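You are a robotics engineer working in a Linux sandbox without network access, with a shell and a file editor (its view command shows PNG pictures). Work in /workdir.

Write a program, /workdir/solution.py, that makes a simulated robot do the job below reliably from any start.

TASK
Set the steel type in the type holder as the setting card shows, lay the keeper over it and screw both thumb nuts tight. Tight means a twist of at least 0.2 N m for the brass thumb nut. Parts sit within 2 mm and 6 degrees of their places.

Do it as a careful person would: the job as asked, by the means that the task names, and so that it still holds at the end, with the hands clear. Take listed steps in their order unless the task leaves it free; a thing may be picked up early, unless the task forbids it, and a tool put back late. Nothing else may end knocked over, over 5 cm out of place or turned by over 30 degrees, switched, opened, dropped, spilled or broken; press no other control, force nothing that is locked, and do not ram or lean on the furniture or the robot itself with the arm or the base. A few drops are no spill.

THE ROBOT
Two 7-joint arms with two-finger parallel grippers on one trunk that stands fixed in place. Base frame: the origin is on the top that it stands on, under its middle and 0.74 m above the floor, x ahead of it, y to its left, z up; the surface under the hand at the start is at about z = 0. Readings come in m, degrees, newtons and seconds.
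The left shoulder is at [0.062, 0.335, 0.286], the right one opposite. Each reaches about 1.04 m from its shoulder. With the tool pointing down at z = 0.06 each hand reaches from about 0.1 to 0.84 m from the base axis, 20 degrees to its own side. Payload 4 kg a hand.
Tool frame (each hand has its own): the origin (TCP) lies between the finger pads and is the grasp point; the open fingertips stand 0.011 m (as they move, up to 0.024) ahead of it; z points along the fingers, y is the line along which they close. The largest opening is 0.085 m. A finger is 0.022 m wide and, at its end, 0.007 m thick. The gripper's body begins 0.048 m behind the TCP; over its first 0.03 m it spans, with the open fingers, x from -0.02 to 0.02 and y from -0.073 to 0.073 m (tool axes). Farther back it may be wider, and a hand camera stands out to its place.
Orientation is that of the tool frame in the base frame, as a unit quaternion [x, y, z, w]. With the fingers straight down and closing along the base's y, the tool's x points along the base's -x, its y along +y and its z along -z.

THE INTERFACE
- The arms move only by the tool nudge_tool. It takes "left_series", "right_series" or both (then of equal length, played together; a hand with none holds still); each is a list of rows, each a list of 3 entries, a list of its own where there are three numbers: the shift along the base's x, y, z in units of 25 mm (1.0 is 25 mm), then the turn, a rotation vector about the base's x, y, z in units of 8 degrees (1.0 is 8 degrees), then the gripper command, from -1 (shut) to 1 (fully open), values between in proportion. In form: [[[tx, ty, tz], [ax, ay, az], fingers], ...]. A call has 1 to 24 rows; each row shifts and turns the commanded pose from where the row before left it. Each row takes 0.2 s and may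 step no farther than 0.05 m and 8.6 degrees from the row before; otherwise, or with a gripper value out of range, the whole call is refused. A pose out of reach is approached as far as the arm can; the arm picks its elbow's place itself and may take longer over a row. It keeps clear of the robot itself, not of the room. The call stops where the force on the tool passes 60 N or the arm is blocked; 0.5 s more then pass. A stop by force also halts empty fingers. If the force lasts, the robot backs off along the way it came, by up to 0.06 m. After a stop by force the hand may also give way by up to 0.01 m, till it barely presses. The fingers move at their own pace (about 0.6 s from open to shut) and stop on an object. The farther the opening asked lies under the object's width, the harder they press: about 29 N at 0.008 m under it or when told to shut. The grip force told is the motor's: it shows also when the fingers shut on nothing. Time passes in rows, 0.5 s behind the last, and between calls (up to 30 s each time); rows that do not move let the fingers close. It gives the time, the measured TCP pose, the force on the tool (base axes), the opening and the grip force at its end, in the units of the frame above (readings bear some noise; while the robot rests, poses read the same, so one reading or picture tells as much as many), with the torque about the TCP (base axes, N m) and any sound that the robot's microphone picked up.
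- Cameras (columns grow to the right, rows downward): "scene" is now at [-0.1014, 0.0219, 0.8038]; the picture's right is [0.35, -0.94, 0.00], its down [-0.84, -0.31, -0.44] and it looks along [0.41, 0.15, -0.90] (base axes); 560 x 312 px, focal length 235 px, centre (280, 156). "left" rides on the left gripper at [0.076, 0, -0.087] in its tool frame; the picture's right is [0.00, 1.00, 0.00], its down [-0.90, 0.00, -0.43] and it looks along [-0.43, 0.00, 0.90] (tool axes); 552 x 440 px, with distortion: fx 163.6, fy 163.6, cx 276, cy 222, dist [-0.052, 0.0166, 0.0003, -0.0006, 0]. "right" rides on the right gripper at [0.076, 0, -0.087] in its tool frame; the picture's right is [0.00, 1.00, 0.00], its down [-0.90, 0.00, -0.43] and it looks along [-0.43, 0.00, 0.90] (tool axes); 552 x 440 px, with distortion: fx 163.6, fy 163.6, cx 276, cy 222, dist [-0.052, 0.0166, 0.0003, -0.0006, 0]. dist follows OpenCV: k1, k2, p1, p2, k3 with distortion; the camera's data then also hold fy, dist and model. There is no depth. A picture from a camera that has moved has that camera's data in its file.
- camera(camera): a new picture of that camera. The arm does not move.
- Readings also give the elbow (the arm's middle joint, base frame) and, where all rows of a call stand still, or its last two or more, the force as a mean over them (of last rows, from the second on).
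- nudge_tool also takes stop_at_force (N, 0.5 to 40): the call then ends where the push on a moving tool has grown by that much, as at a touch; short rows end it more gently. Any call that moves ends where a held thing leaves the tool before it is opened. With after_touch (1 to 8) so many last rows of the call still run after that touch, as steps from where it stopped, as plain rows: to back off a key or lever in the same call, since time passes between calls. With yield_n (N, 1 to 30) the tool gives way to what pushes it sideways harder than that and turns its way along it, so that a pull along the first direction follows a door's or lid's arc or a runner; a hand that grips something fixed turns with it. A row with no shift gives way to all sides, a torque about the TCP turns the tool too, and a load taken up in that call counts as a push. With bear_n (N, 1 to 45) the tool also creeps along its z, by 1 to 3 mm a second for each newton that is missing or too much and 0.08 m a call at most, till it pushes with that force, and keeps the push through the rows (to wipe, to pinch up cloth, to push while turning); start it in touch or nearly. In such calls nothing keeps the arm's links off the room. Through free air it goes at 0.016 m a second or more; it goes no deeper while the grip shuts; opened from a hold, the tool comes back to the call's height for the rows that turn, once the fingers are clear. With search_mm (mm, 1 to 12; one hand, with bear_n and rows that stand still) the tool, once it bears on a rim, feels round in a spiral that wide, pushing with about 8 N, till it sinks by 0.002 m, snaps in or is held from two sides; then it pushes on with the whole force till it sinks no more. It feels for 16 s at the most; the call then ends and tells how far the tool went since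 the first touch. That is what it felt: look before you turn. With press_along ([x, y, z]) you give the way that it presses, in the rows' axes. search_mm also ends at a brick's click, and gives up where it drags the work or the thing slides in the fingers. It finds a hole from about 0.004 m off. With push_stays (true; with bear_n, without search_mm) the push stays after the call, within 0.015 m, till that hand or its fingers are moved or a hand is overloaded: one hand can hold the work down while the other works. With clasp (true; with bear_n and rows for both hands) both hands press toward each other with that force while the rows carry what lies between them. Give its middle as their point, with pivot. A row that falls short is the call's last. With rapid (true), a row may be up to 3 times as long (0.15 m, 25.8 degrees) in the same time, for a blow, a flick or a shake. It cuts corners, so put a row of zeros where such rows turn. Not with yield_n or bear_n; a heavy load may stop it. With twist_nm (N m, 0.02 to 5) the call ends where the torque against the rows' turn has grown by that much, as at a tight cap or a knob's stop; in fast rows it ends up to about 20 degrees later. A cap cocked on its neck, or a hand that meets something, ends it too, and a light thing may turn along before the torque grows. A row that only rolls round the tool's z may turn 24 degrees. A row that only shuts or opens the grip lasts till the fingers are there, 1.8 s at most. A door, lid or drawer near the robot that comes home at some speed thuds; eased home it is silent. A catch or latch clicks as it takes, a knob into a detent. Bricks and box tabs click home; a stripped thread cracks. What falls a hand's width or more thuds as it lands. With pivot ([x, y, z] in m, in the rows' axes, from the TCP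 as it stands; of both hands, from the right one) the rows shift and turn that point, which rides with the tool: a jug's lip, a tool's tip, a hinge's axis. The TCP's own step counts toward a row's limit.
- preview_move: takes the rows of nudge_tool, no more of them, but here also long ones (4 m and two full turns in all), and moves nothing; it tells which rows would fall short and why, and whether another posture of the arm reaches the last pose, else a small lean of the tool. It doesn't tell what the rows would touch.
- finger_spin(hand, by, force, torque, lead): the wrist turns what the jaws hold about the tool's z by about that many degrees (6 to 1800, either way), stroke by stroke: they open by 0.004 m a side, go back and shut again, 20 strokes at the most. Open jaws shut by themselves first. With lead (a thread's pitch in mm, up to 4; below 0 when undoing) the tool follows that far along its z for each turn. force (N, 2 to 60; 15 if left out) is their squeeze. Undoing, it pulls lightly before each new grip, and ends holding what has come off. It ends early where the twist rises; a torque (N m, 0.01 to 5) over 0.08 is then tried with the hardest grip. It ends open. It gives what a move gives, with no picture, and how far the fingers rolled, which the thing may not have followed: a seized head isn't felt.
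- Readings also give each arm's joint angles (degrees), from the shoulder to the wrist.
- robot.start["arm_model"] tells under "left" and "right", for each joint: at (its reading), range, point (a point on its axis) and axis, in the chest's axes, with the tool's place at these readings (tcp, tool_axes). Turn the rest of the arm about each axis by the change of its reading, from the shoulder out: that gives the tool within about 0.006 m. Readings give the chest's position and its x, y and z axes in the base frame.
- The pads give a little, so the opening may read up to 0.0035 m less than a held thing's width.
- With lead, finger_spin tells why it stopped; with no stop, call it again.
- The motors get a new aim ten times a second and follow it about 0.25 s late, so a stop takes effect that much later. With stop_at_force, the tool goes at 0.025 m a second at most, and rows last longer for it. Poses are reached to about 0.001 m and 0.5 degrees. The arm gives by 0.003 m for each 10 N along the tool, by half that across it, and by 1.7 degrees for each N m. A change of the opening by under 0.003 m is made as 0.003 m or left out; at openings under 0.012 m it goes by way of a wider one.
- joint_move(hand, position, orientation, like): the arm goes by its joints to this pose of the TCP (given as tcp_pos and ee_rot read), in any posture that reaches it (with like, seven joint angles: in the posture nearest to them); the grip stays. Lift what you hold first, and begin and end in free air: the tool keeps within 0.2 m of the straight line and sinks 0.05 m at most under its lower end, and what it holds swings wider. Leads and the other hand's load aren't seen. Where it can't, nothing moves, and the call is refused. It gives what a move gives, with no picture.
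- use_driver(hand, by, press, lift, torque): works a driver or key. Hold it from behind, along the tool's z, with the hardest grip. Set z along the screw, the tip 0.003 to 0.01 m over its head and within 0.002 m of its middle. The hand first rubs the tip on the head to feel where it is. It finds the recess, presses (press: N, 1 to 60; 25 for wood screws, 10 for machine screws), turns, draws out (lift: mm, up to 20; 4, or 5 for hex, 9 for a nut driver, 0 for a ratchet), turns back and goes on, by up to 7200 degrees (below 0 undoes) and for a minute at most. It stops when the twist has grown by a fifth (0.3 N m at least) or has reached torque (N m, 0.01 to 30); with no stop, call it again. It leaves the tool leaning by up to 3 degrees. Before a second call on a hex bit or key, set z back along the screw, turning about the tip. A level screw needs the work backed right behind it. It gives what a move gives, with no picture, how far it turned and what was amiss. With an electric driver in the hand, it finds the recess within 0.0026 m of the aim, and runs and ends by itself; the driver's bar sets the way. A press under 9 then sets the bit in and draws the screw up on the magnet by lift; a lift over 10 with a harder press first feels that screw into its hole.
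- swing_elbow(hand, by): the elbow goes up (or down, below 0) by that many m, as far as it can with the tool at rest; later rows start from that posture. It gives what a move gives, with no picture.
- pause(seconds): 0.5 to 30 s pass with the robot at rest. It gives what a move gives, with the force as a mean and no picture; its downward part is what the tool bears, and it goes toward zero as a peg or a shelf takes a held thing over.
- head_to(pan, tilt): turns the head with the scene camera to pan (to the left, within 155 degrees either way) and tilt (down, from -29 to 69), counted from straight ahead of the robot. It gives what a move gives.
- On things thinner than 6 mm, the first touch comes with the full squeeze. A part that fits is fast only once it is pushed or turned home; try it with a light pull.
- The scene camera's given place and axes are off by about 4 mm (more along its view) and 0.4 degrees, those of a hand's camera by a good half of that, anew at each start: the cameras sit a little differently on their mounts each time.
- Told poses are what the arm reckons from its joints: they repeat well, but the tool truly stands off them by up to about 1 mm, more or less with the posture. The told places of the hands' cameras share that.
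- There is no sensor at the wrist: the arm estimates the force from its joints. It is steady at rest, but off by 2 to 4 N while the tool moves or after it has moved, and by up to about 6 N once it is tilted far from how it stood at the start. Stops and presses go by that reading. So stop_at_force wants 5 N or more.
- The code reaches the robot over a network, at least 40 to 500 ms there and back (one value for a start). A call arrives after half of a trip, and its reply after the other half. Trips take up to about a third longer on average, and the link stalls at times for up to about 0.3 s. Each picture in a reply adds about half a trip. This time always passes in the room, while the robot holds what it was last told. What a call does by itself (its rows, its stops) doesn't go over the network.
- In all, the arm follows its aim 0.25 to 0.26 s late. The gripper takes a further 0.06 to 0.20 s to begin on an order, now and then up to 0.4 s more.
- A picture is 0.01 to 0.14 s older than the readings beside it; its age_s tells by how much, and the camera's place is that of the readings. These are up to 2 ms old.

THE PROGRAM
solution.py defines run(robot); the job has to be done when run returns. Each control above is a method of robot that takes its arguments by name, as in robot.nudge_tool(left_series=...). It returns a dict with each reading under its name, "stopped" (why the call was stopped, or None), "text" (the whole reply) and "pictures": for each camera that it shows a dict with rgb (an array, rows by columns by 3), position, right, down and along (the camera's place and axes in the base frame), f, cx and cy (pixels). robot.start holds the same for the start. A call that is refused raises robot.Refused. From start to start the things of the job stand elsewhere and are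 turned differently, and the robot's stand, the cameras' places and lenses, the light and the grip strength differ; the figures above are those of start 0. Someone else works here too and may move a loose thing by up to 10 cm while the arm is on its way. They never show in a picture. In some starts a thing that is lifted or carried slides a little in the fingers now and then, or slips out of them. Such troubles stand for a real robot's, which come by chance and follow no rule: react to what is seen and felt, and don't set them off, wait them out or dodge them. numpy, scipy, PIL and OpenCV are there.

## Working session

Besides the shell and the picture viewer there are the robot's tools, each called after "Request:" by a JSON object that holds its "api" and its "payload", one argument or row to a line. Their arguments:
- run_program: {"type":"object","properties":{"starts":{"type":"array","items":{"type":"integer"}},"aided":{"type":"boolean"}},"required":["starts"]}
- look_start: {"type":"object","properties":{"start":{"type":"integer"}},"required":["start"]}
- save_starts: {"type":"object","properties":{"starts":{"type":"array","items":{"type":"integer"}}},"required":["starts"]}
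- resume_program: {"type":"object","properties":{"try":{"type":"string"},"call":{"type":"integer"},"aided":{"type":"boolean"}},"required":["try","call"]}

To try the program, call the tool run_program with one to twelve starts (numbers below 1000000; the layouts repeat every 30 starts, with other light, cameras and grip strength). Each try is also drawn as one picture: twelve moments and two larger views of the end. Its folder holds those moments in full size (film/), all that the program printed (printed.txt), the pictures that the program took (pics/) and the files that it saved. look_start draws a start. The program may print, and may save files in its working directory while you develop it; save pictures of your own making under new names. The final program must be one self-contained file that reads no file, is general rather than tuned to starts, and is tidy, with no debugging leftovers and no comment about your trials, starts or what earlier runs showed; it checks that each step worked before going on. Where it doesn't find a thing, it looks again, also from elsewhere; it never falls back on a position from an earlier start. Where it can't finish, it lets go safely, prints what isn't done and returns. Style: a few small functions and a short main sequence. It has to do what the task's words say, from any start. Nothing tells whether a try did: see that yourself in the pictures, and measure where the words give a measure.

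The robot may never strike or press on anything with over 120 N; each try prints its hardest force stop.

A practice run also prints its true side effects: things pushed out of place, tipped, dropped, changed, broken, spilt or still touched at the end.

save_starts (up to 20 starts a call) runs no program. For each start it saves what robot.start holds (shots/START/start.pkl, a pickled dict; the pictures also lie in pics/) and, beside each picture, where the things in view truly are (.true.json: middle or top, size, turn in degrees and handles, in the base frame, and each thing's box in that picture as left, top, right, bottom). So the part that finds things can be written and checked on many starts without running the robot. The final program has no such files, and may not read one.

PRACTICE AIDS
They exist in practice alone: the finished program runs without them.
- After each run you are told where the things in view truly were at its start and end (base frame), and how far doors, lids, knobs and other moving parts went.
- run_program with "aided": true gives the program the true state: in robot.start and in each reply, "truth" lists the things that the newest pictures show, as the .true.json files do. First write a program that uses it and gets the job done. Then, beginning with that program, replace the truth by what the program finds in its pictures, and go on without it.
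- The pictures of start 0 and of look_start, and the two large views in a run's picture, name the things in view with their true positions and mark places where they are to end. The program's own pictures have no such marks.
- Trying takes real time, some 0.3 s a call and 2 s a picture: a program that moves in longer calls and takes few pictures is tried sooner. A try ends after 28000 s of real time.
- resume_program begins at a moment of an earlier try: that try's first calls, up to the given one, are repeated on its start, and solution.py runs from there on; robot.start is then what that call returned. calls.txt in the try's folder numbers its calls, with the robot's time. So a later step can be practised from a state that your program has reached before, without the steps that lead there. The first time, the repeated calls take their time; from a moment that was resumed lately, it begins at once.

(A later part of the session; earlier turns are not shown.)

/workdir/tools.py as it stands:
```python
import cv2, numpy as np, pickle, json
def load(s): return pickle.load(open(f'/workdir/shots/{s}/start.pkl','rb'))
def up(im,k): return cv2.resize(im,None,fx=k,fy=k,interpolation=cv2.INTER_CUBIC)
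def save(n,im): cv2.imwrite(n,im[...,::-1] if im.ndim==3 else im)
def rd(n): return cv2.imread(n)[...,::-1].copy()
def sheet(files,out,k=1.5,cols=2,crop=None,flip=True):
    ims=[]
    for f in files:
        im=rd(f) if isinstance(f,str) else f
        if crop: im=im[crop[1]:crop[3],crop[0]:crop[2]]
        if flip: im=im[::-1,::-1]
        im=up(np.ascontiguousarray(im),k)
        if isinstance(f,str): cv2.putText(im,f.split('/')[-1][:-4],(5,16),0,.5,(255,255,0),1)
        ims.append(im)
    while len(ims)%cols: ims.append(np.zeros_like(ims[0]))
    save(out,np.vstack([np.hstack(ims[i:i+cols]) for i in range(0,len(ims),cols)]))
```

View /workdir/tmp/a.png

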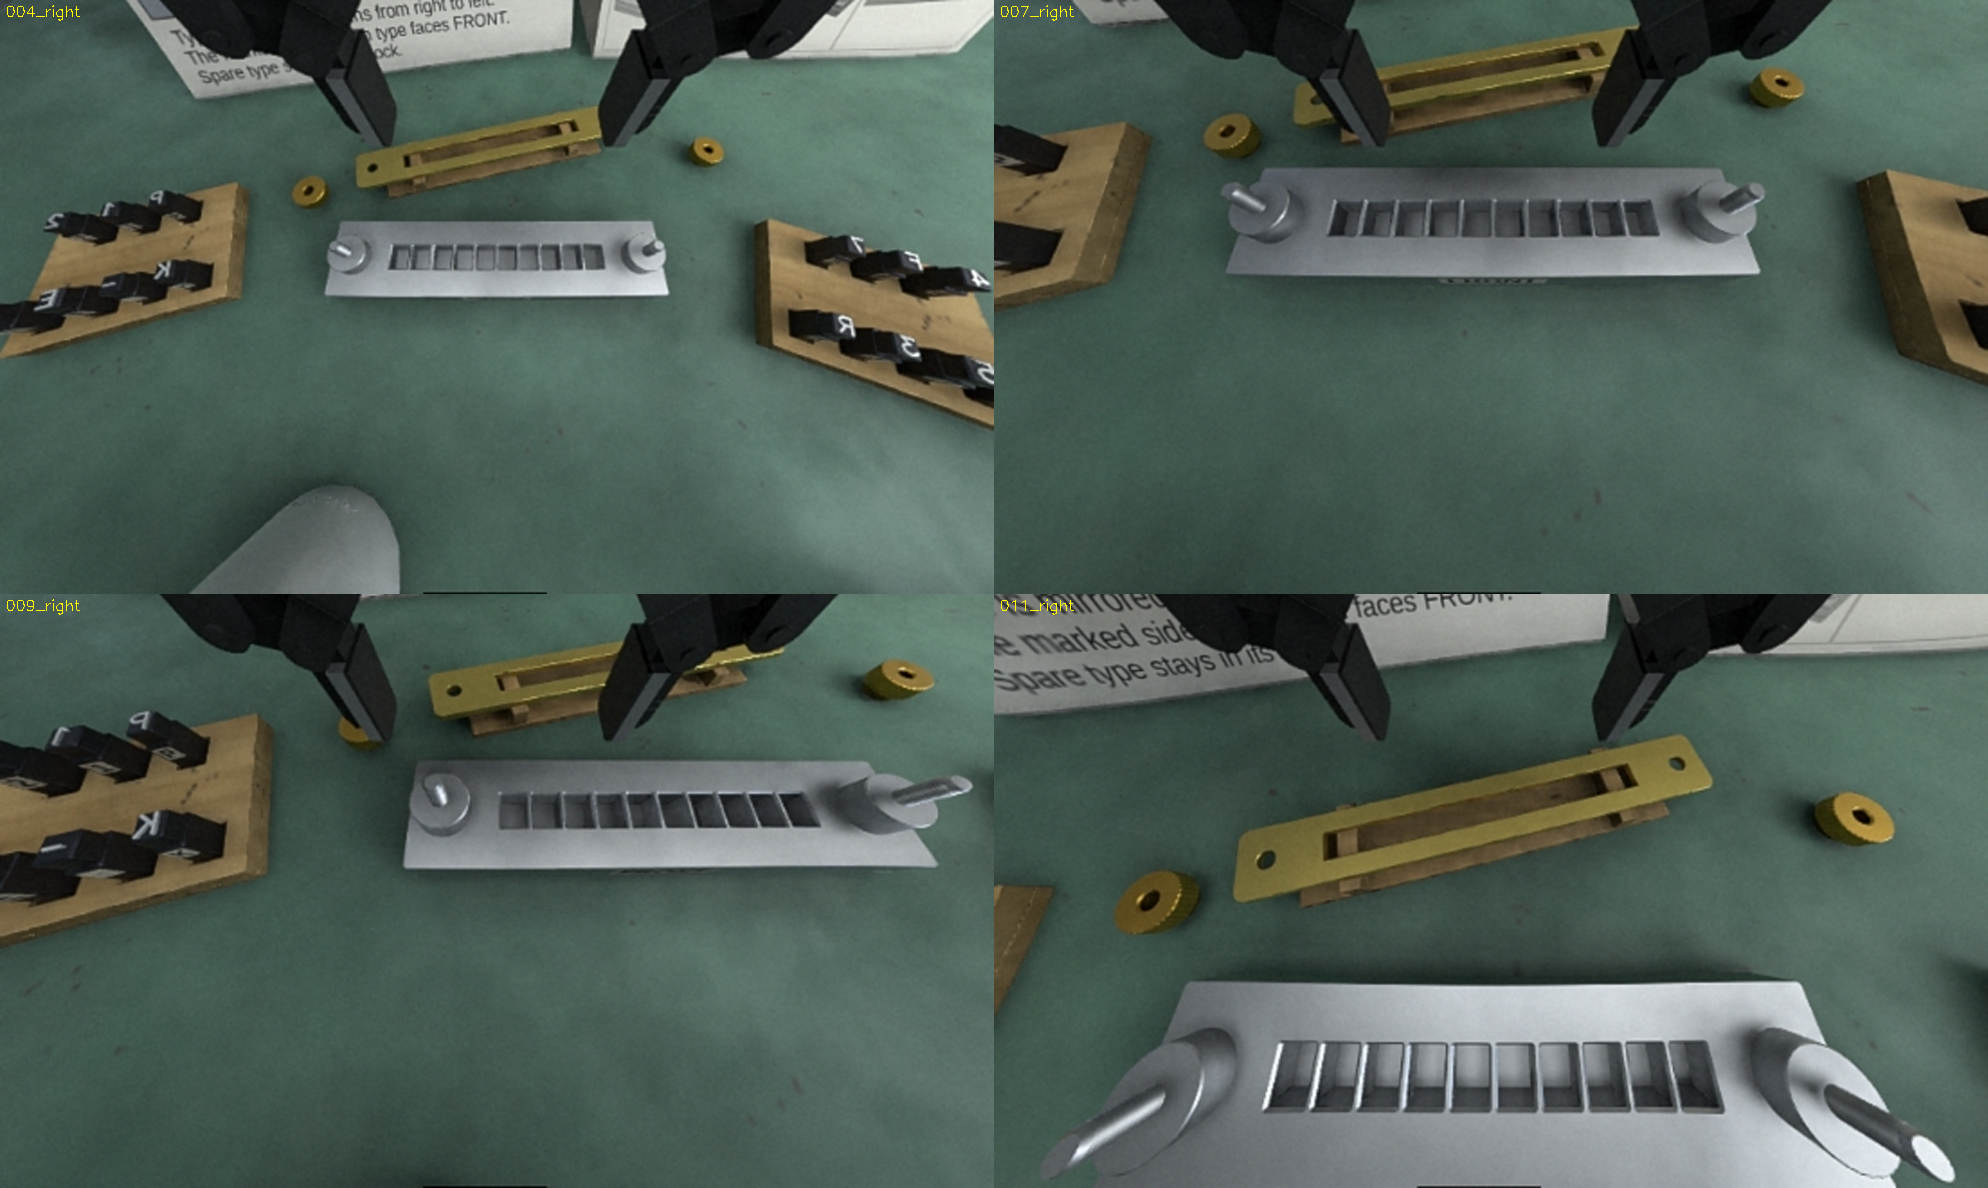

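View /workdir/tmp/b.png

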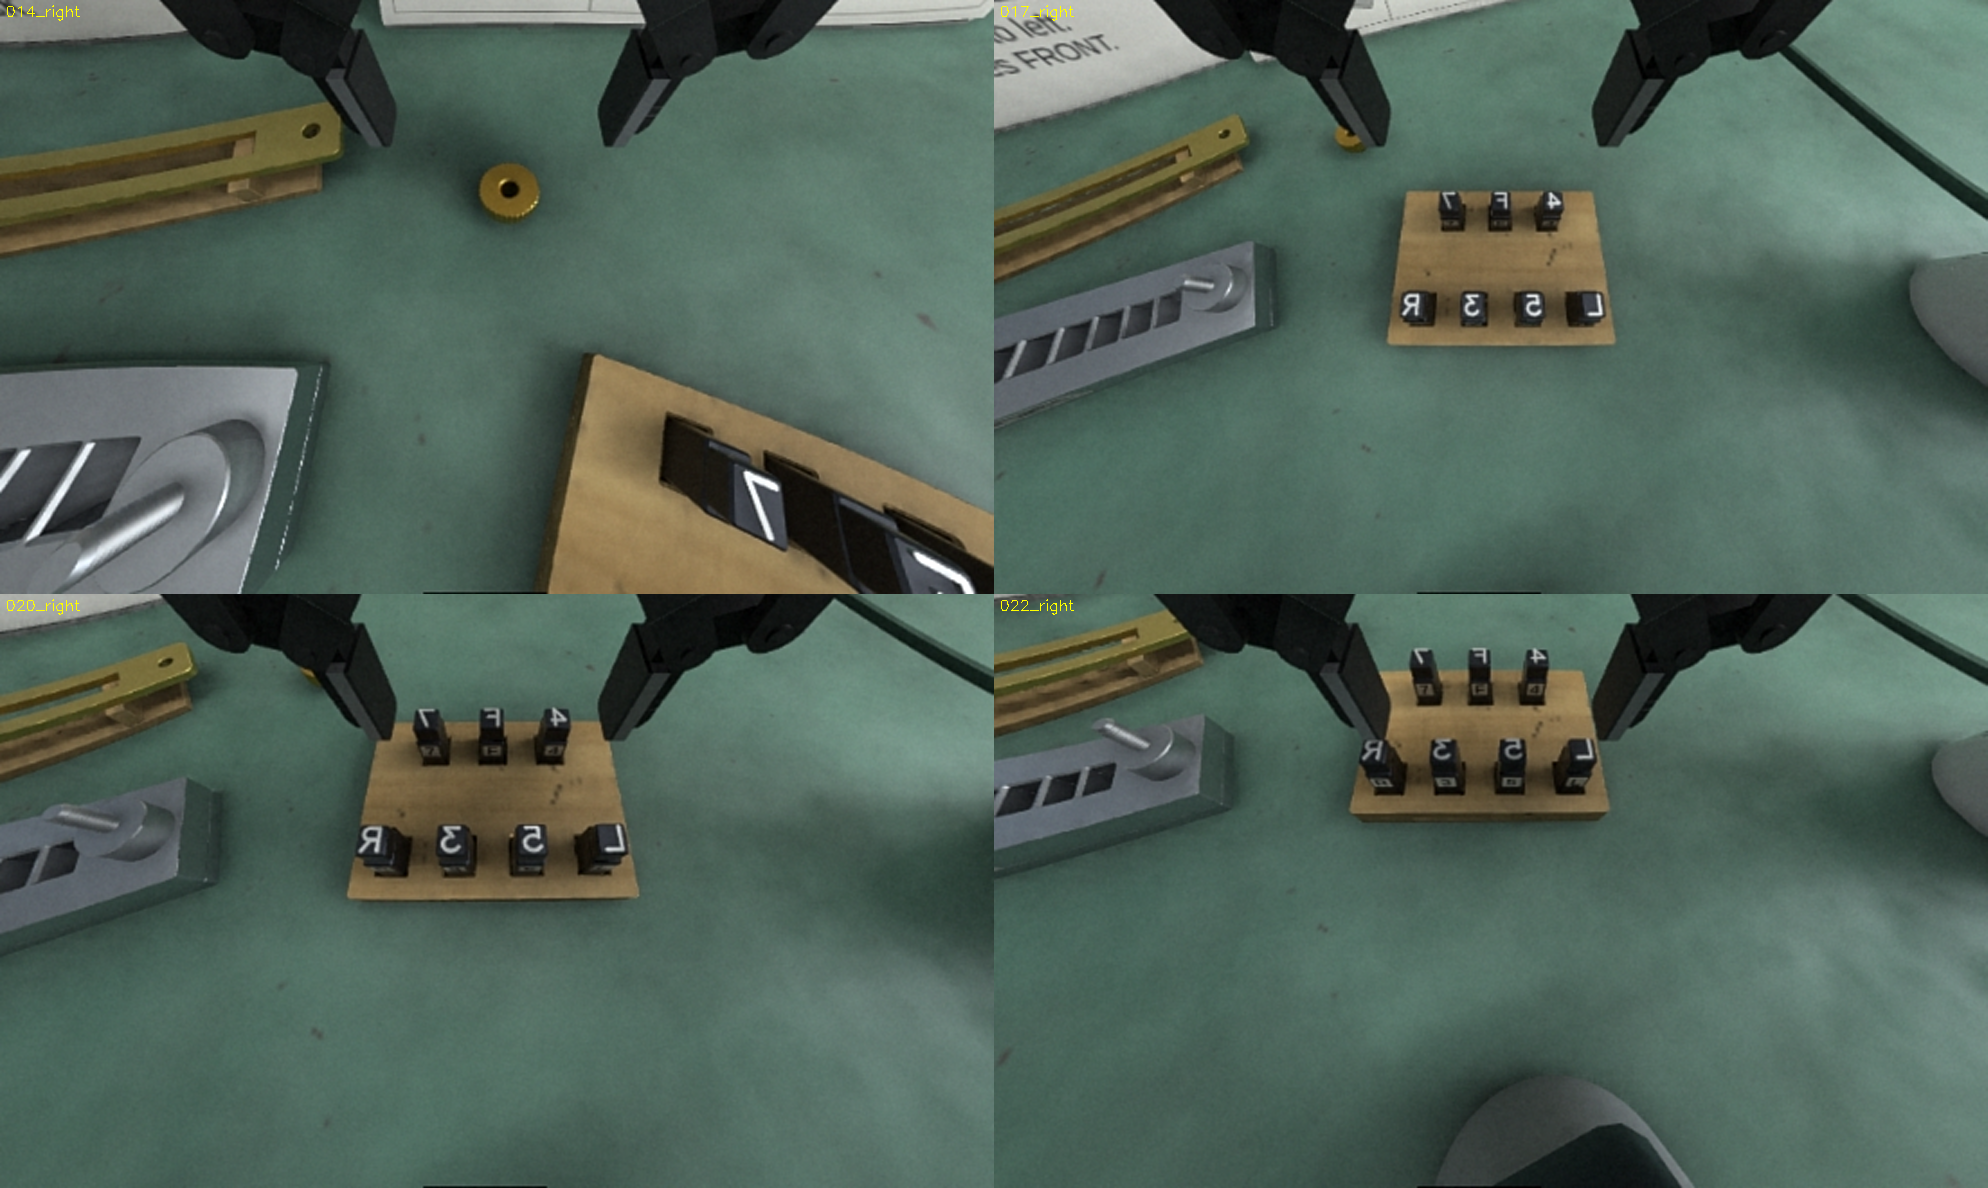

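```bash
cd /workdir; python3 -c "
from tools import *
import glob
sheet(['runs/004_start0/pics/026_right.png'],'tmp/a.png',2.5,1,(0,0,552,330))
seen={}
for f in glob.glob('shots/*/pics/*.true.json'):
    for t in json.load(open(f))['things']:
        seen.setdefault(t['name'],t)
for k,t in seen.items(): print(t)
"
```

```text
{'name': 'figure seven type', 'centre': [0.116, 0.115, 0.025], 'size': [0.012, 0.017, 0.038], 'yaw': -86.0, 'tilt': 0, 'foot_top_z': [0.006, 0.044], 'box': [202, 205, 210, 212]}
{'name': 'figure two type', 'centre': [0.177, 0.103, 0.025], 'size': [0.012, 0.017, 0.038], 'yaw': -86.0, 'tilt': 0, 'foot_top_z': [0.006, 0.044], 'box': [198, 189, 205, 196]}
{'name': 'letter p type', 'centre': [0.181, 0.039, 0.025], 'size': [0.012, 0.017, 0.038], 'yaw': -86.0, 'tilt': 0, 'foot_top_z': [0.006, 0.044]}
{'name': 'figure three type', 'centre': [0.193, -0.494, 0.025], 'size': [0.012, 0.017, 0.038], 'yaw': -88.0, 'tilt': 0, 'foot_top_z': [0.006, 0.044]}
{'name': 'figure four type', 'centre': [0.254, -0.54, 0.025], 'size': [0.012, 0.017, 0.038], 'yaw': -88.0, 'tilt': 0, 'foot_top_z': [0.006, 0.044]}
{'name': 'type keeper', 'centre': [0.279, -0.194, 0.02], 'size': [0.24, 0.034, 0.005], 'yaw': -79.0, 'tilt': 0, 'foot_top_z': [0.018, 0.023], 'box': [232, 110, 281, 153]}
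{'name': 'brass thumb nut', 'centre': [0.284, -0.019, 0.008], 'size': [0.027, 0.027, 0.016], 'yaw': -111.0, 'tilt': 0, 'foot_top_z': [0.0, 0.016], 'box': [215, 149, 222, 157]}
{'name': 'type holder leaflet', 'centre': [0.49, -0.573, 0.133], 'size': [0.42, 0.193, 0.265], 'yaw': -98.0, 'tilt': 0, 'foot_top_z': [0.0, 0.265], 'box': [250, 0, 330, 90]}
{'name': 'setting card', 'centre': [0.508, -0.058, 0.133], 'size': [0.42, 0.193, 0.265], 'yaw': -101.0, 'tilt': 0, 'foot_top_z': [0.0, 0.265], 'box': [104, 31, 256, 144]}
{'name': 'letter f type', 'centre': [0.253, -0.508, 0.025], 'size': [0.012, 0.017, 0.038], 'yaw': -88.0, 'tilt': 0, 'foot_top_z': [0.006, 0.044], 'box': [321, 94, 326, 102]}
{'name': 'keeper rest', 'centre': [0.279, -0.194, 0.009], 'size': [0.2, 0.044, 0.018], 'yaw': -79.0, 'tilt': 0, 'foot_top_z': [0.0, 0.018], 'box': [241, 116, 279, 152]}
{'name': 'type block', 'centre': [0.223, -0.509, 0.008], 'size': [0.135, 0.1, 0.015], 'yaw': -88.0, 'tilt': 0, 'foot_top_z': [0.0, 0.015], 'box': [307, 89, 341, 114]}
{'name': 'type holder', 'centre': [0.195, -0.22, 0.027], 'size': [0.245, 0.056, 0.053], 'yaw': -90.0, 'tilt': 0, 'foot_top_z': [0.0, 0.053], 'box': [244, 123, 304, 166]}
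{'name': 'letter r type', 'centre': [0.192, -0.462, 0.025], 'size': [0.012, 0.017, 0.038], 'yaw': -88.0, 'tilt': 0, 'foot_top_z': [0.006, 0.044]}
{'name': 'dash type', 'centre': [0.228, 0.388, 0.025], 'size': [0.012, 0.017, 0.038], 'yaw': -92.0, 'tilt': 0, 'foot_top_z': [0.006, 0.044]}
{'name': 'letter k type', 'centre': [0.227, 0.356, 0.025], 'size': [0.012, 0.017, 0.038], 'yaw': -92.0, 'tilt': 0, 'foot_top_z': [0.006, 0.044]}
{'name': 'figure five type', 'centre': [0.101, -0.06, 0.025], 'size': [0.012, 0.017, 0.038], 'yaw': -94.0, 'tilt': 0, 'foot_top_z': [0.006, 0.044]}
{'name': 'letter l type', 'centre': [0.098, -0.092, 0.025], 'size': [0.012, 0.017, 0.038], 'yaw': -94.0, 'tilt': 0, 'foot_top_z': [0.006, 0.044]}
{'name': 'figure one type', 'centre': [0.242, 0.406, 0.025], 'size': [0.012, 0.017, 0.038], 'yaw': -124.0, 'tilt': 0, 'foot_top_z': [0.006, 0.044]}
{'name': 'letter e type', 'centre': [0.161, 0.4, 0.025], 'size': [0.012, 0.017, 0.038], 'yaw': -77.0, 'tilt': 0, 'foot_top_z': [0.006, 0.044]}
```

View /workdir/tmp/a.png

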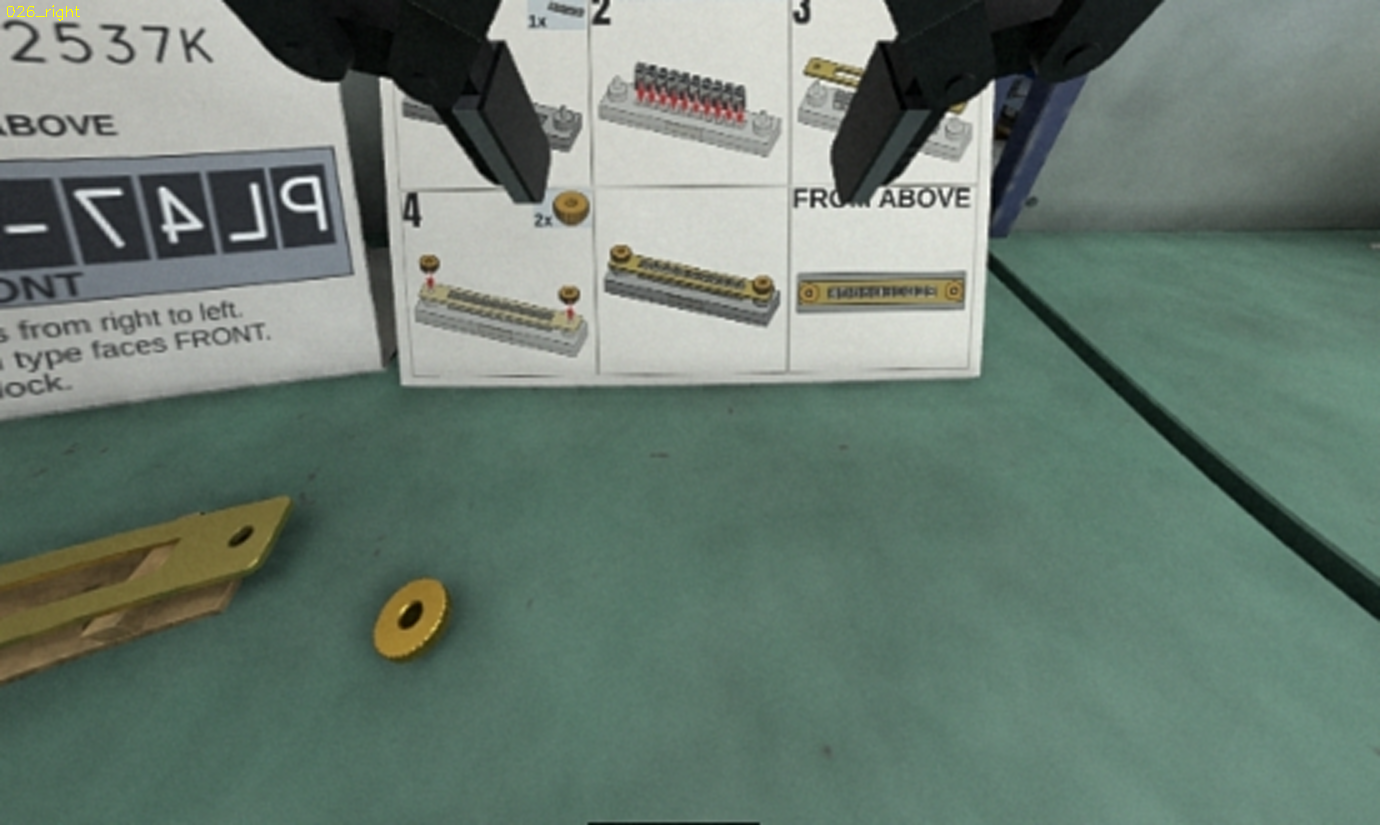

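View /workdir/runs/004_start0/film.png

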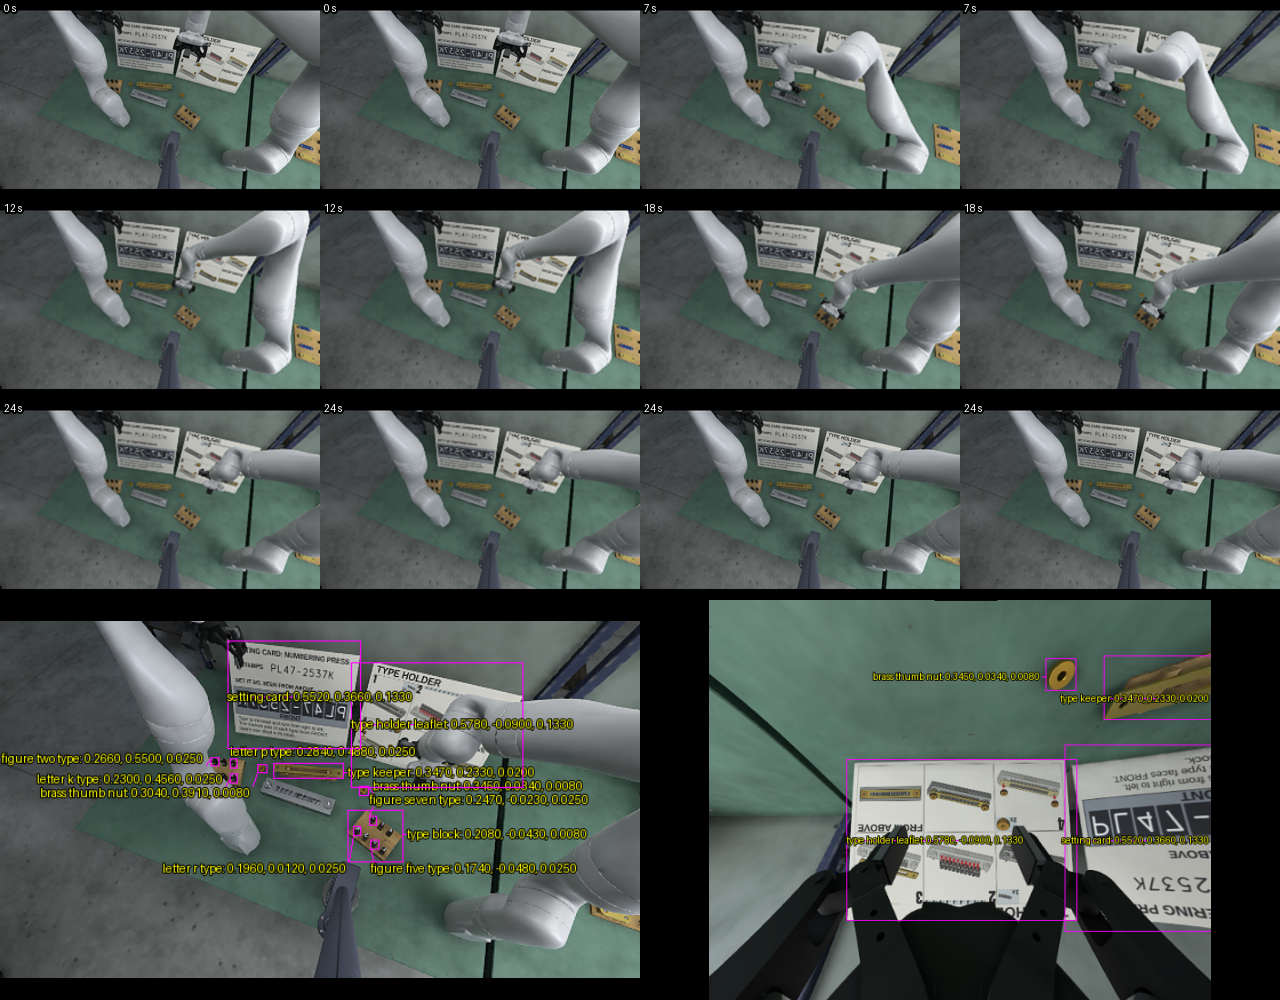

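```bash
cd /workdir; cat >> tools.py <<'E'
def pic(path):
    c=json.load(open(path[:-4]+'.json')); c={k:(np.array(v) if isinstance(v,list) else v) for k,v in c.items()}; c['rgb']=rd(path); return c
def project(c,P):
    d=np.asarray(P,float)-c['position']; z=d@c['along']; x=d@c['right']/z; y=d@c['down']/z
    k1,k2,p1,p2,k3=c.get('dist',np.zeros(5)); r=x*x+y*y; s=1+r*(k1+r*(k2+r*k3))
    return np.stack([c['f']*(x*s+2*p1*x*y+p2*(r+2*x*x))+c['cx'],c.get('fy',c['f'])*(y*s+p1*(r+2*y*y)+2*p2*x*y)+c['cy']],-1)
def ortho(c,cx,cy,z,w,h,res=.0002,yaw=0):
    u,v=np.meshgrid((np.arange(int(w/res))+.5)*res-w/2,(np.arange(int(h/res))+.5)*res-h/2)
    a=np.radians(yaw); X=-v;Y=-u
    P=np.stack([cx+X*np.cos(a)-Y*np.sin(a),cy+X*np.sin(a)+Y*np.cos(a),z+0*u],-1)
    m=project(c,P).astype(np.float32)
    im=cv2.remap(c['rgb'],m[...,0],m[...,1],cv2.INTER_CUBIC)
    return im
def grid(im,res,step=.01):
    im=im.copy();h,w=im.shape[:2]
    for i in range(-40,41):
        x=int(round(w/2+i*step/res));y=int(round(h/2+i*step/res))
        if 0<=x<w: im[::6,x]=(255,0,0) if i else (255,255,0)
        if 0<=y<h: im[y,::6]=(255,0,0) if i else (255,255,0)
    return im
E
python3 -c "
from tools import *
r='runs/004_start0/pics/'
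ims=[]
for z in (.018,):
  for n in ('004','007','009','011'):
    ims.append(grid(ortho(pic(r+n+'_right.png'),.245,.23,z,.27,.07,.00018),.00018))
save('tmp/a.png',np.vstack(ims))
"
```

```text
(no output)
```

View /workdir/tmp/a.png

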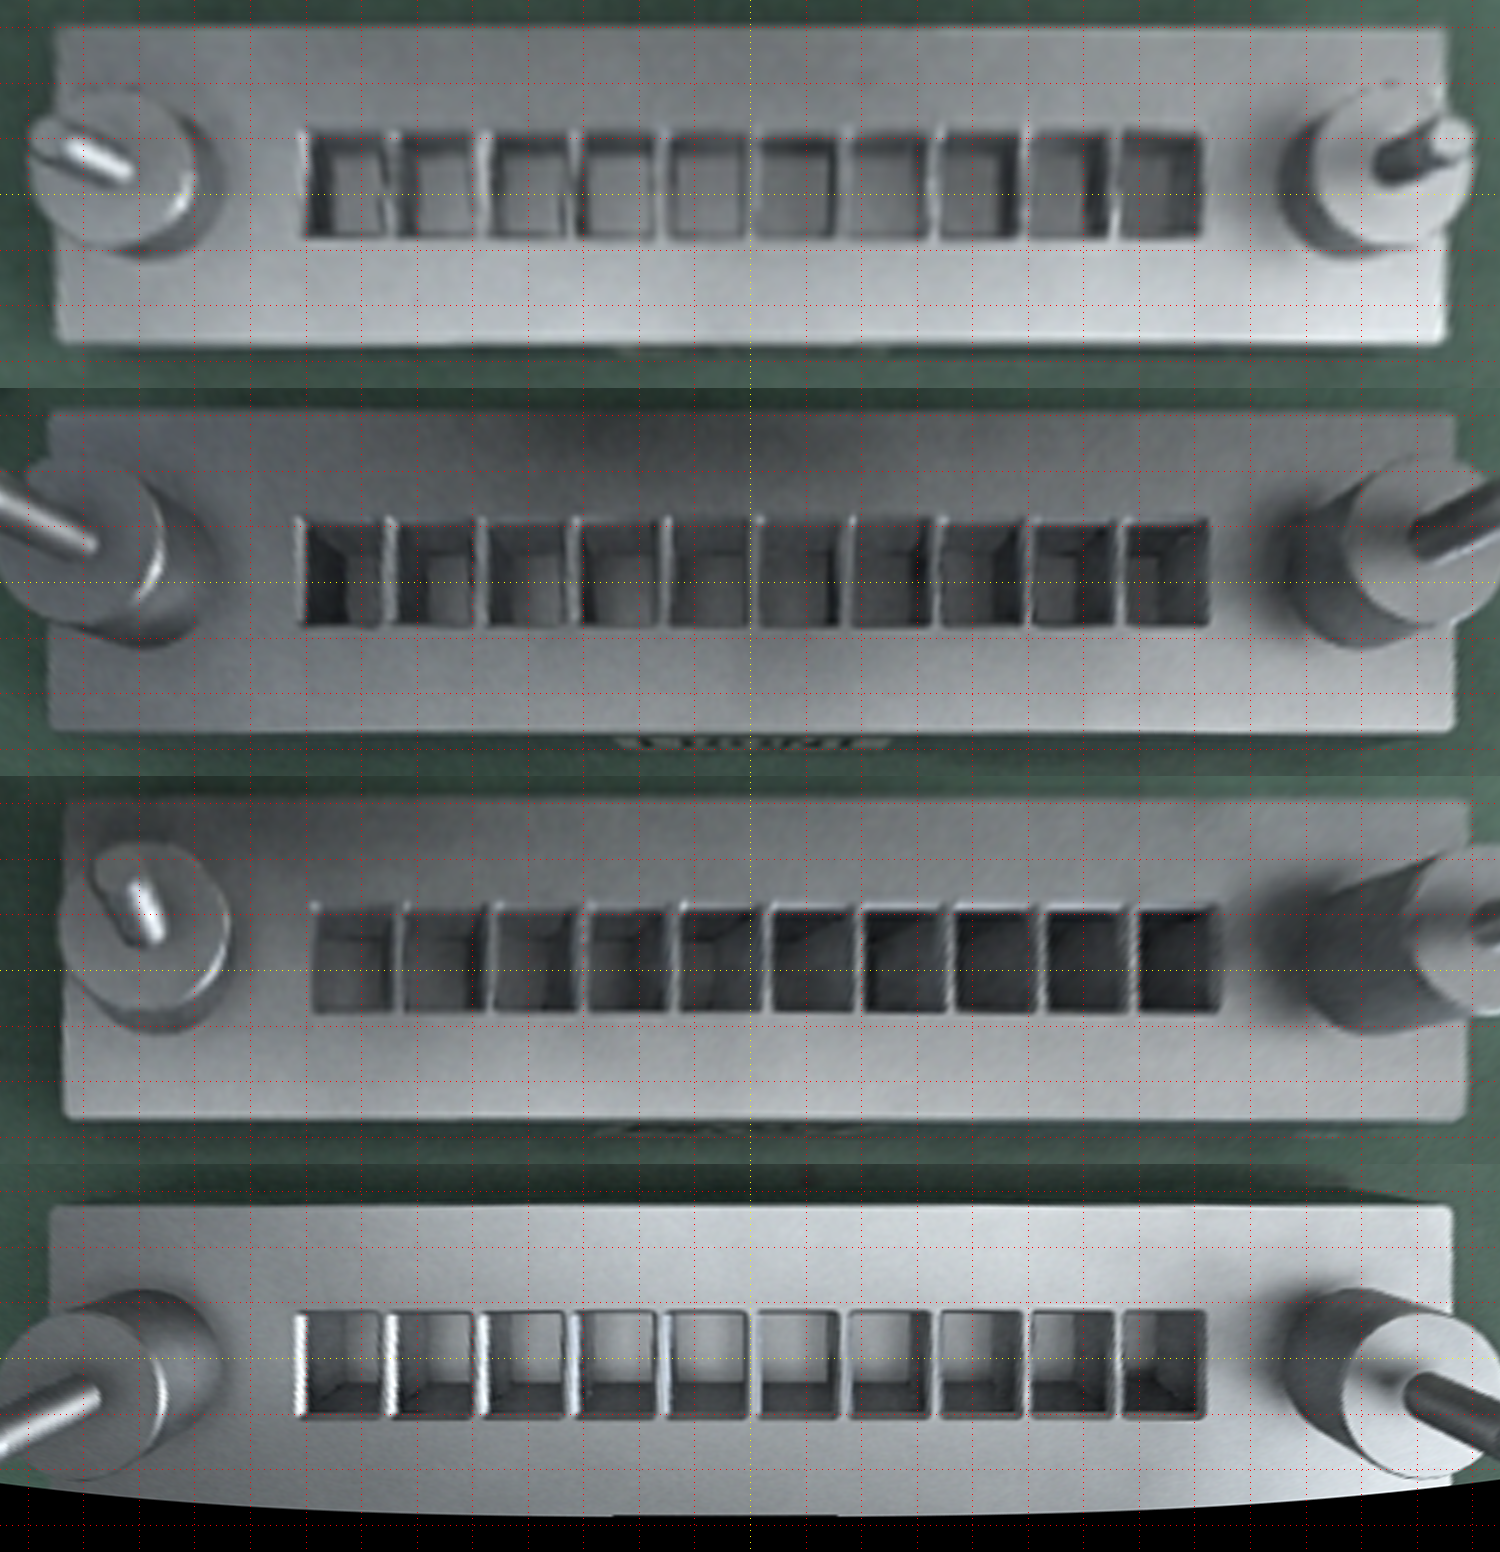

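```bash
cd /workdir; cat > kin.py <<'E'
import numpy as np
from scipy.spatial.transform import Rotation as Rot
from tools import *
def fk(m,q):
    R=np.eye(3);t=np.zeros(3);pts=[];axs=[]
    for a,p,q0,qi in zip(m['axis'],m['point'],m['at'],q):
        a=np.array(a);a=a/np.linalg.norm(a);p=np.array(p)
        pts.append(R@p+t);axs.append(R@a)
        Ri=Rot.from_rotvec(a*np.radians(qi-q0)).as_matrix()
        t=t+R@(p-Ri@p);R=R@Ri
    return R@np.array(m['tcp'])+t,R@np.array(m['tool_axes']).T,np.array(pts),np.array(axs)
if __name__=='__main__':
    np.set_printoptions(precision=4,suppress=True)
    for s in (0,1,9):
        d=load(s)
        for h in('left','right'):
            p,R,pts,axs=fk(d['arm_model'][h],np.zeros(7))
            print(s,h,p,d['chest position']);
            if s==0: print(R);print(np.hstack([pts,axs]))
    J=np.array([[load(s)[h+'_joint angles'] for h in('left','right')] for s in range(30)])
    for s in range(30): print(s,J[s,0],J[s,1],load(s)['chest position'])
E
python3 kin.py
```

```text
0 left [0.06   0.3288 1.0446] [0.0002, -0.0, 0.2855]
[[-1.      0.0002 -0.    ]
 [-0.0002 -1.     -0.0001]
 [-0.     -0.0001  1.    ]]
[[ 0.06    0.33   -0.1283  0.      0.     -1.    ]
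 [ 0.06    0.3354  0.     -0.0001  1.      0.    ]
 [ 0.06    0.3417  0.2104  0.     -0.      1.    ]
 [ 0.06    0.3354  0.4208 -0.0002  1.     -0.    ]
 [ 0.06    0.329   0.6292  0.     -0.0001  1.    ]
 [ 0.06    0.3288  0.7351 -0.0002  1.      0.0001]
 [ 0.06    0.3287  0.9025 -0.     -0.0001  1.    ]]
0 right [ 0.06   -0.3286  1.0447] [0.0002, -0.0, 0.2855]
[[-1.  0. -0.]
 [-0. -1. -0.]
 [-0. -0.  1.]]
[[ 0.06   -0.33   -0.1283  0.      0.      1.    ]
 [ 0.06   -0.3354  0.     -0.      1.      0.    ]
 [ 0.06   -0.3417  0.2104  0.      0.     -1.    ]
 [ 0.0599 -0.3353  0.4208 -0.0001  1.     -0.    ]
 [ 0.06   -0.329   0.6292 -0.      0.     -1.    ]
 [ 0.06   -0.3288  0.7352 -0.0001  1.     -0.    ]
 [ 0.06   -0.3286  0.9027  0.      0.     -1.    ]]
1 left [0.0599 0.3286 1.0446] [0.0, -0.0001, 0.2857]
1 right [ 0.06   -0.3286  1.0447] [0.0, -0.0001, 0.2857]
9 left [0.06   0.3288 1.0447] [0.0, -0.0, 0.2859]
9 right [ 0.06   -0.3286  1.0446] [0.0, -0.0, 0.2859]
0 [  19.1   11.4   52.4   92.3   -9.1   80.8 -145.7] [ 52.3  26.    2.1  69.5  -1.   84.5 129.7] [0.0002, -0.0, 0.2855]
1 [ 31.9  47.3 -20.5  41.3  14.9  93.2 134.7] [  25.7   15.4   60.8   94.6  -13.7   78.2 -143. ] [0.0, -0.0001, 0.2857]
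2 [  32.6   25.5   66.8   98.3  -24.5   72.5 -140.2] [ 49.7  25.    0.5  78.3  -0.2  76.7 130.8] [-0.0001, 0.0001, 0.2859]
3 [ 51.9  38.4  10.8  58.9  -6.7  83.3 137.4] [ -20.7   30.3   24.9   79.6  -12.9   73.  -133.6] [0.0001, 0.0001, 0.2857]
4 [  28.1    5.8   55.5   98.4   -4.9   78.4 -151.8] [ 43.7  23.4  -3.4  89.2   1.4  67.6 132.7] [-0.0002, 0.0, 0.2858]
5 [   0.6   22.3   39.    81.5  -14.    81.2 -141.6] [ 47.2  24.   -0.3  85.    0.1  71.1 132.5] [-0.0001, 0.0, 0.2856]
6 [ -29.1   23.5   14.7   85.    -6.1   72.4 -135.6] [ 52.3  25.2   3.1  67.2  -1.4  87.6 130.5] [-0.0, -0.0, 0.2858]
7 [   2.2   22.5   36.    92.6  -13.9   69.5 -143.4] [ 41.   20.4  -4.1  90.4   1.5  69.2 134.5] [0.0, -0.0001, 0.286]
8 [   0.8   17.6   37.    95.   -11.1   71.2 -141.4] [ 50.2  23.4   2.3  73.5  -0.9  83.1 132.1] [0.0001, -0.0001, 0.2859]
9 [ -75.4   24.7  -18.1   84.5    7.8   72.1 -123.5] [ 47.9  20.6   2.1  76.   -0.8  83.4 134.1] [0.0, -0.0, 0.2859]
10 [  10.8   18.4   37.9   84.4  -11.2   81.2 -152.5] [ 45.1  20.4  -0.4  84.6   0.2  74.9 134.5] [-0.0, -0.0001, 0.2856]
11 [ -11.6   27.5   31.2   79.8  -14.2   76.7 -136.8] [ 49.6  23.    1.5  72.6  -0.6  84.4 132. ] [-0.0003, 0.0002, 0.2858]
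12 [  25.2   20.    58.9   91.5  -17.4   78.3 -144.3] [ 50.3  24.    1.7  72.3  -0.7  83.8 131.2] [-0.0001, -0.0001, 0.2858]
13 [ 50.   36.8  10.1  48.5  -6.   95.  137.5] [ -27.9   23.3   14.9   82.7   -6.1   74.7 -136.9] [-0.0002, -0.0001, 0.2858]
14 [  17.3   19.5   37.6   90.7  -12.2   74.  -157.8] [ 48.8  24.2   0.1  78.5   0.   77.4 131.3] [-0.0, 0.0001, 0.2859]
15 [   0.7   21.6   31.6   92.6  -11.9   69.1 -146.6] [ 46.6  22.8  -0.2  84.8   0.1  72.6 133.2] [0.0, 0.0001, 0.286]
16 [   9.9   10.5   39.9   92.1   -6.8   79.8 -149.3] [ 43.8  22.5  -2.6  88.6   1.1  69.  133.4] [-0.0001, -0.0001, 0.2856]
17 [  27.9   23.3   58.7   97.2  -20.9   71.3 -144.4] [ 21.4  28.3 -21.4  82.4  10.5  71.4 136.1] [0.0001, -0.0, 0.2858]
18 [   7.4   22.8   41.9   93.6  -16.    69.8 -142.2] [ 50.6  22.    4.2  70.8  -1.6  87.3 133.4] [0.0, 0.0002, 0.2859]
19 [-112.6    8.9  -50.4   98.2    7.    76.2 -119.1] [ 48.   23.2   0.1  79.   -0.1  77.8 132. ] [-0.0001, -0.0, 0.2859]
20 [  -9.    27.8   36.4   79.3  -16.5   78.2 -134.4] [ 52.4  25.3   3.3  70.6  -1.5  84.1 130.7] [0.0, -0.0, 0.2859]
21 [-81.8   5.    8.9  95.9  -0.8  79.1 -89.1] [ 48.6  23.1   1.1  80.   -0.5  76.8 132.5] [-0.0, -0.0001, 0.2857]
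22 [ 44.   22.8  -3.9  84.8   1.6  72.4 131.9] [   0.    10.2   37.    96.9   -6.3   75.  -141.8] [-0.0, -0.0001, 0.2857]
23 [ -20.8   23.7   21.8   80.8   -8.8   77.1 -137. ] [ 49.3  24.5   0.4  77.7  -0.2  77.8 131.1] [0.0, 0.0003, 0.2859]
24 [  19.9   15.    42.2  103.9  -11.    65.5 -154. ] [ 42.3  16.5  -1.2  78.6   0.3  84.9 136.5] [0.0001, -0.0, 0.2857]
25 [   0.    13.7   31.8   93.3   -7.4   75.1 -147. ] [ 50.1  21.9   4.1  76.2  -1.6  81.9 133.9] [0.0001, -0.0001, 0.2857]
26 [  36.9   13.1   67.6   97.7  -12.4   77.4 -147.1] [ 48.1  37.4   3.9  58.   -2.4  84.7 135.2] [0.0, 0.0002, 0.286]
27 [  -0.1   20.2   33.    78.1  -10.9   84.8 -147.5] [ 48.8  21.9   1.6  73.9  -0.5  84.  132.7] [-0.0, -0.0, 0.2858]
28 [  10.1   13.9   48.    95.4  -10.5   75.5 -140.3] [ 48.8  20.6   3.9  80.3  -1.4  79.2 135.2] [0.0, 0.0001, 0.2858]
29 [ -11.3   23.4   28.7   91.2  -11.9   68.4 -137.6] [ 45.2  23.8  -2.9  85.3   1.3  70.8 131.7] [0.0001, 0.0001, 0.2859]
```

```bash
cd /workdir; cat > lib0.py <<'E'
import numpy as np, pickle, time
from scipy.spatial.transform import Rotation as Rot
np.set_printoptions(precision=4,suppress=True)
def pose(r,h): return np.array(r[h+'_tcp_pos']), Rot.from_quat(r[h+'_ee_rot'])
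def down(yaw=0,tilt=0): return Rot.from_euler('z',yaw,degrees=True)*Rot.from_quat([0,1,0,0])*Rot.from_euler('y',tilt,degrees=True)
class B: pass
S=B()
def rep(h,tag=''):
    r=S.r;print(tag,h,r[h+'_tcp_pos'],r[h+'_ee_rot'],'F',r[h+'_ft_force'],'T',r[h+'_ft_torque'],'w',r[h+'_width'],r[h+'_finger_force'],r['stopped'],r['clock'],r[h+'_joint angles'])
def go(h,p,R,g=1,step=.04,**kw):
    p0,R0=pose(S.r,h); d=np.array(p)-p0; w=(R*R0.inv()).as_rotvec(degrees=True)
    n=int(max(1,np.ceil(np.linalg.norm(d)/step),np.ceil(np.linalg.norm(w)/8)))
    rows=[[list(d/n/.025),list(w/n/8),g]]*n
    S.r=S.robot.nudge_tool(**{h+'_series':rows},**kw)
    rep(h,np.array(p)); return S.r
def rel(h,d,g=1,n=1,w=(0,0,0),**kw):
    S.r=S.robot.nudge_tool(**{h+'_series':[[list(np.array(d)/n/.025),list(np.array(w)/n/8),g]]*n},**kw)
    rep(h,'rel %s'%(d,)); return S.r
def cam(h): return S.robot.camera(camera=h)
def G(w): return w/.085*2-1
E
cat lib0.py > solution.py; cat >> solution.py <<'E'
def run(robot):
    S.r=robot.start;S.robot=robot;h='right'
    go(h,[.27,.0,.12],down(-90))
    rel(h,[0,0,0]);rel(h,[0,0,0],n=5)
    for i in range(4): rel(h,[.0003,0,0])
    for i in range(3): rel(h,[0,-.0003,0])
    t=time.time()
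    r=robot.preview_move(right_series=[[[0,10,0],[0,0,0],1],[[0,10,0],[0,0,0],1],[[-4,4,-3],[0,0,0],1]]);print(r,time.time()-t)
    r=robot.preview_move(right_series=[[[-8,0,0],[0,0,0],1]]);print(r)
    r=robot.preview_move(right_series=[[[-6,-8,-3],[0,0,0],1]]);print(r)
    r=robot.preview_move(right_series=[[[0,2,0],[0,0,0],1]]);print(r)
    R=down(-110); T=np.array([.247,-.023,0]); 
    go(h,T+[0,0,.09],R,G(.04));go(h,T+[0,0,.09],R,G(.04));cam(h)
    go(h,T+[0,0,.05],R,G(.04));go(h,T+[0,0,.05],R,G(.04));cam(h)
    go(h,T+[0,0,.044],R,G(.04))
    rel(h,[0,0,0],-1);cam(h)
    rel(h,[0,0,.05],-1,n=5);cam(h)
    R=down(-90)
    go(h,[.30,.20,.16],R,-1);cam(h)
    go('left',[.38,.40,.2],down(0));
    go('left',[.36,.32,.16],down(90,-50));cam('left')
    go('left',[.36,.30,.14],down(90,-60));cam('left')
    go(h,[.30,.20,.16],down(-45),-1);cam('left')
    go(h,[.30,.20,.16],down(0),-1);cam('left')
    cam('scene')
    go('left',[.40,.47,.3],down(0));
    go(h,[.245,.206,.10],R,-1);cam(h)
    go(h,[.245,.206,.065],R,-1);go(h,[.245,.206,.065],R,-1);cam(h)
    rel(h,[0,0,-.025],-1,n=5,stop_at_force=8);cam(h)
    print(S.r['text'])
    rel(h,[0,0,0],G(.04));cam(h)
    rel(h,[0,0,.04],G(.04),n=2);print(cam(h)['truth'])
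E
```

```text
(no output)
```

Request:
{"api": "run_program", "payload": {
  "starts": [0],
  "aided": true
}}

```text
start 0: the program ran to its end; ended at 46 s after 49 calls; force stops 0; side effects: none; picture: runs/005_start0/film.png
truly, at the start (base frame, m): figure seven type middle [0.204, 0.548, 0.025], turned -74.0 degrees; dash type middle [0.221, 0.487, 0.025], turned -74.0 degrees; letter k type middle [0.23, 0.456, 0.025], turned -74.0 degrees; figure two type middle [0.266, 0.55, 0.025], turned -74.0 degrees; letter p type middle [0.284, 0.488, 0.025], turned -74.0 degrees; figure three type middle [0.185, -0.018, 0.025], turned -110.0 degrees; figure five type middle [0.174, -0.048, 0.025], turned -110.0 degrees; letter l type middle [0.163, -0.078, 0.025], turned -110.0 degrees; figure seven type middle [0.247, -0.023, 0.025], turned -110.0 degrees; figure four type middle [0.225, -0.083, 0.025], turned -110.0 degrees; type keeper middle [0.347, 0.233, 0.02], turned -76.0 degrees; brass thumb nut middle [0.304, 0.391, 0.008], turned -78.0 degrees; brass thumb nut middle [0.345, 0.034, 0.008], turned -97.0 degrees; setting card middle [0.552, 0.366, 0.133], turned -80.0 degrees; figure one type middle [0.275, 0.519, 0.025], turned -74.0 degrees; type holder leaflet middle [0.578, -0.09, 0.133], turned -89.0 degrees
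truly, at the end (base frame, m): figure seven type middle [0.204, 0.548, 0.025], turned -74.0 degrees; dash type middle [0.221, 0.487, 0.025], turned -74.0 degrees; letter k type middle [0.23, 0.456, 0.025], turned -74.0 degrees; figure two type middle [0.266, 0.55, 0.025], turned -74.0 degrees; letter p type middle [0.284, 0.488, 0.025], turned -74.0 degrees; figure five type middle [0.174, -0.048, 0.025], turned -110.0 degrees; figure seven type middle [0.245, 0.206, 0.027], turned -90.0 degrees; type keeper middle [0.347, 0.233, 0.02], turned -76.0 degrees; brass thumb nut middle [0.304, 0.391, 0.008], turned -78.0 degrees; brass thumb nut middle [0.345, 0.034, 0.008], turned -97.0 degrees; type holder middle [0.245, 0.23, 0.027], turned -90.0 degrees; keeper rest middle [0.347, 0.233, 0.009], turned -76.0 degrees; letter r type middle [0.196, 0.012, 0.025], turned -110.0 degrees; type block middle [0.208, -0.043, 0.008], turned -110.0 degrees; setting card middle [0.552, 0.366, 0.133], turned -80.0 degrees; figure one type middle [0.275, 0.519, 0.025], turned -74.0 degrees
0.04] right [0.2444, 0.207, 0.0877] [0.708, 0.706, -0.002, 0.002] F [-0.1, 0.1, -0.1] T [-0.01, 0.08, -0.1] w 0.0401 0.0 None 45.5 [80.6, 47.6, 18.0, 77.3, -15.5, 57.7, 30.1]
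[{'name': 'figure seven type', 'centre': [0.204, 0.548, 0.025], 'size': [0.012, 0.017, 0.038], 'yaw': -74.0, 'tilt': 0, 'foot_top_z': [0.006, 0.044]}, {'name': 'dash type', 'centre': [0.221, 0.487, 0.025], 'size': [0.012, 0.017, 0.038], 'yaw': -74.0, 'tilt': 0, 'foot_top_z': [0.006, 0.044]}, {'name': 'letter k type', 'centre': [0.23, 0.456, 0.025], 'size': [0.012, 0.017, 0.038], 'yaw': -74.0, 'tilt': 0, 'foot_top_z': [0.006, 0.044]}, {'name': 'figure two type', 'centre': [0.266, 0.55, 0.025], 'size': [0.012, 0.017, 0.038], 'yaw': -74.0, 'tilt': 0, 'foot_top_z': [0.006, 0.044]}, {'name': 'letter p type', 'centre': [0.284, 0.488, 0.025], 'size': [0.012, 0.017, 0.038], 'yaw': -74.0, 'tilt': 0, 'foot_top_z': [0.006, 0.044]}, {'name': 'figure five type', 'centre': [0.174, -0.048, 0.025], 'size': [0.012, 0.017, 0.038], 'yaw': -110.0, 'tilt': 0, 'foot_top_z': [0.006, 0.044]}, {'name': 'figure seven type', 'centre': [0.245, 0.206, 0.027], 'size': [0.012, 0.017, 0.038], 'yaw': -90.0, 'tilt': 0, 'foot_top_z': [0.008, 0.046]}, {'name': 'type keeper', 'centre': [0.347, 0.233, 0.02], 'size': [0.24, 0.034, 0.005], 'yaw': -76.0, 'tilt': 0, 'foot_top_z': [0.018, 0.023]}, {'name': 'brass thumb nut', 'centre': [0.304, 0.391, 0.008], 'size': [0.027, 0.027, 0.016], 'yaw': -78.0, 'tilt': 0, 'foot_top_z': [0.0, 0.016]}, {'name': 'brass thumb nut', 'centre': [0.345, 0.034, 0.008], 'size': [0.027, 0.027, 0.016], 'yaw': -97.0, 'tilt': 0, 'foot_top_z': [0.0, 0.016]}, {'name': 'type holder', 'centre': [0.245, 0.23, 0.027], 'size': [0.245, 0.056, 0.053], 'yaw': -90.0, 'tilt': 0, 'foot_top_z': [0.0, 0.053]}, {'name': 'keeper rest', 'centre': [0.347, 0.233, 0.009], 'size': [0.2, 0.044, 0.018], 'yaw': -76.0, 'tilt': 0, 'foot_top_z': [0.0, 0.018]}, {'name': 'letter r type', 'centre': [0.196, 0.012, 0.025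], 'size': [0.012, 0.017, 0.038], 'yaw': -110.0, 'tilt': 0, 'foot_top_z': [0.006, 0.044]}, {'name': 'type block', 'centre': [0.208, -0.043, 0.008], 'size': [0.135, 0.1, 0.015], 'yaw': -110.0, 'tilt': 0, 'foot_top_z': [0.0, 0.015]}, {'name': 'setting card', 'centre': [0.552, 0.366, 0.133], 'size': [0.42, 0.193, 0.265], 'yaw': -80.0, 'tilt': 0, 'foot_top_z': [0.0, 0.265]}, {'name': 'figure one type', 'centre': [0.275, 0.519, 0.025], 'size': [0.012, 0.017, 0.038], 'yaw': -74.0, 'tilt': 0, 'foot_top_z': [0.006, 0.044]}]
```

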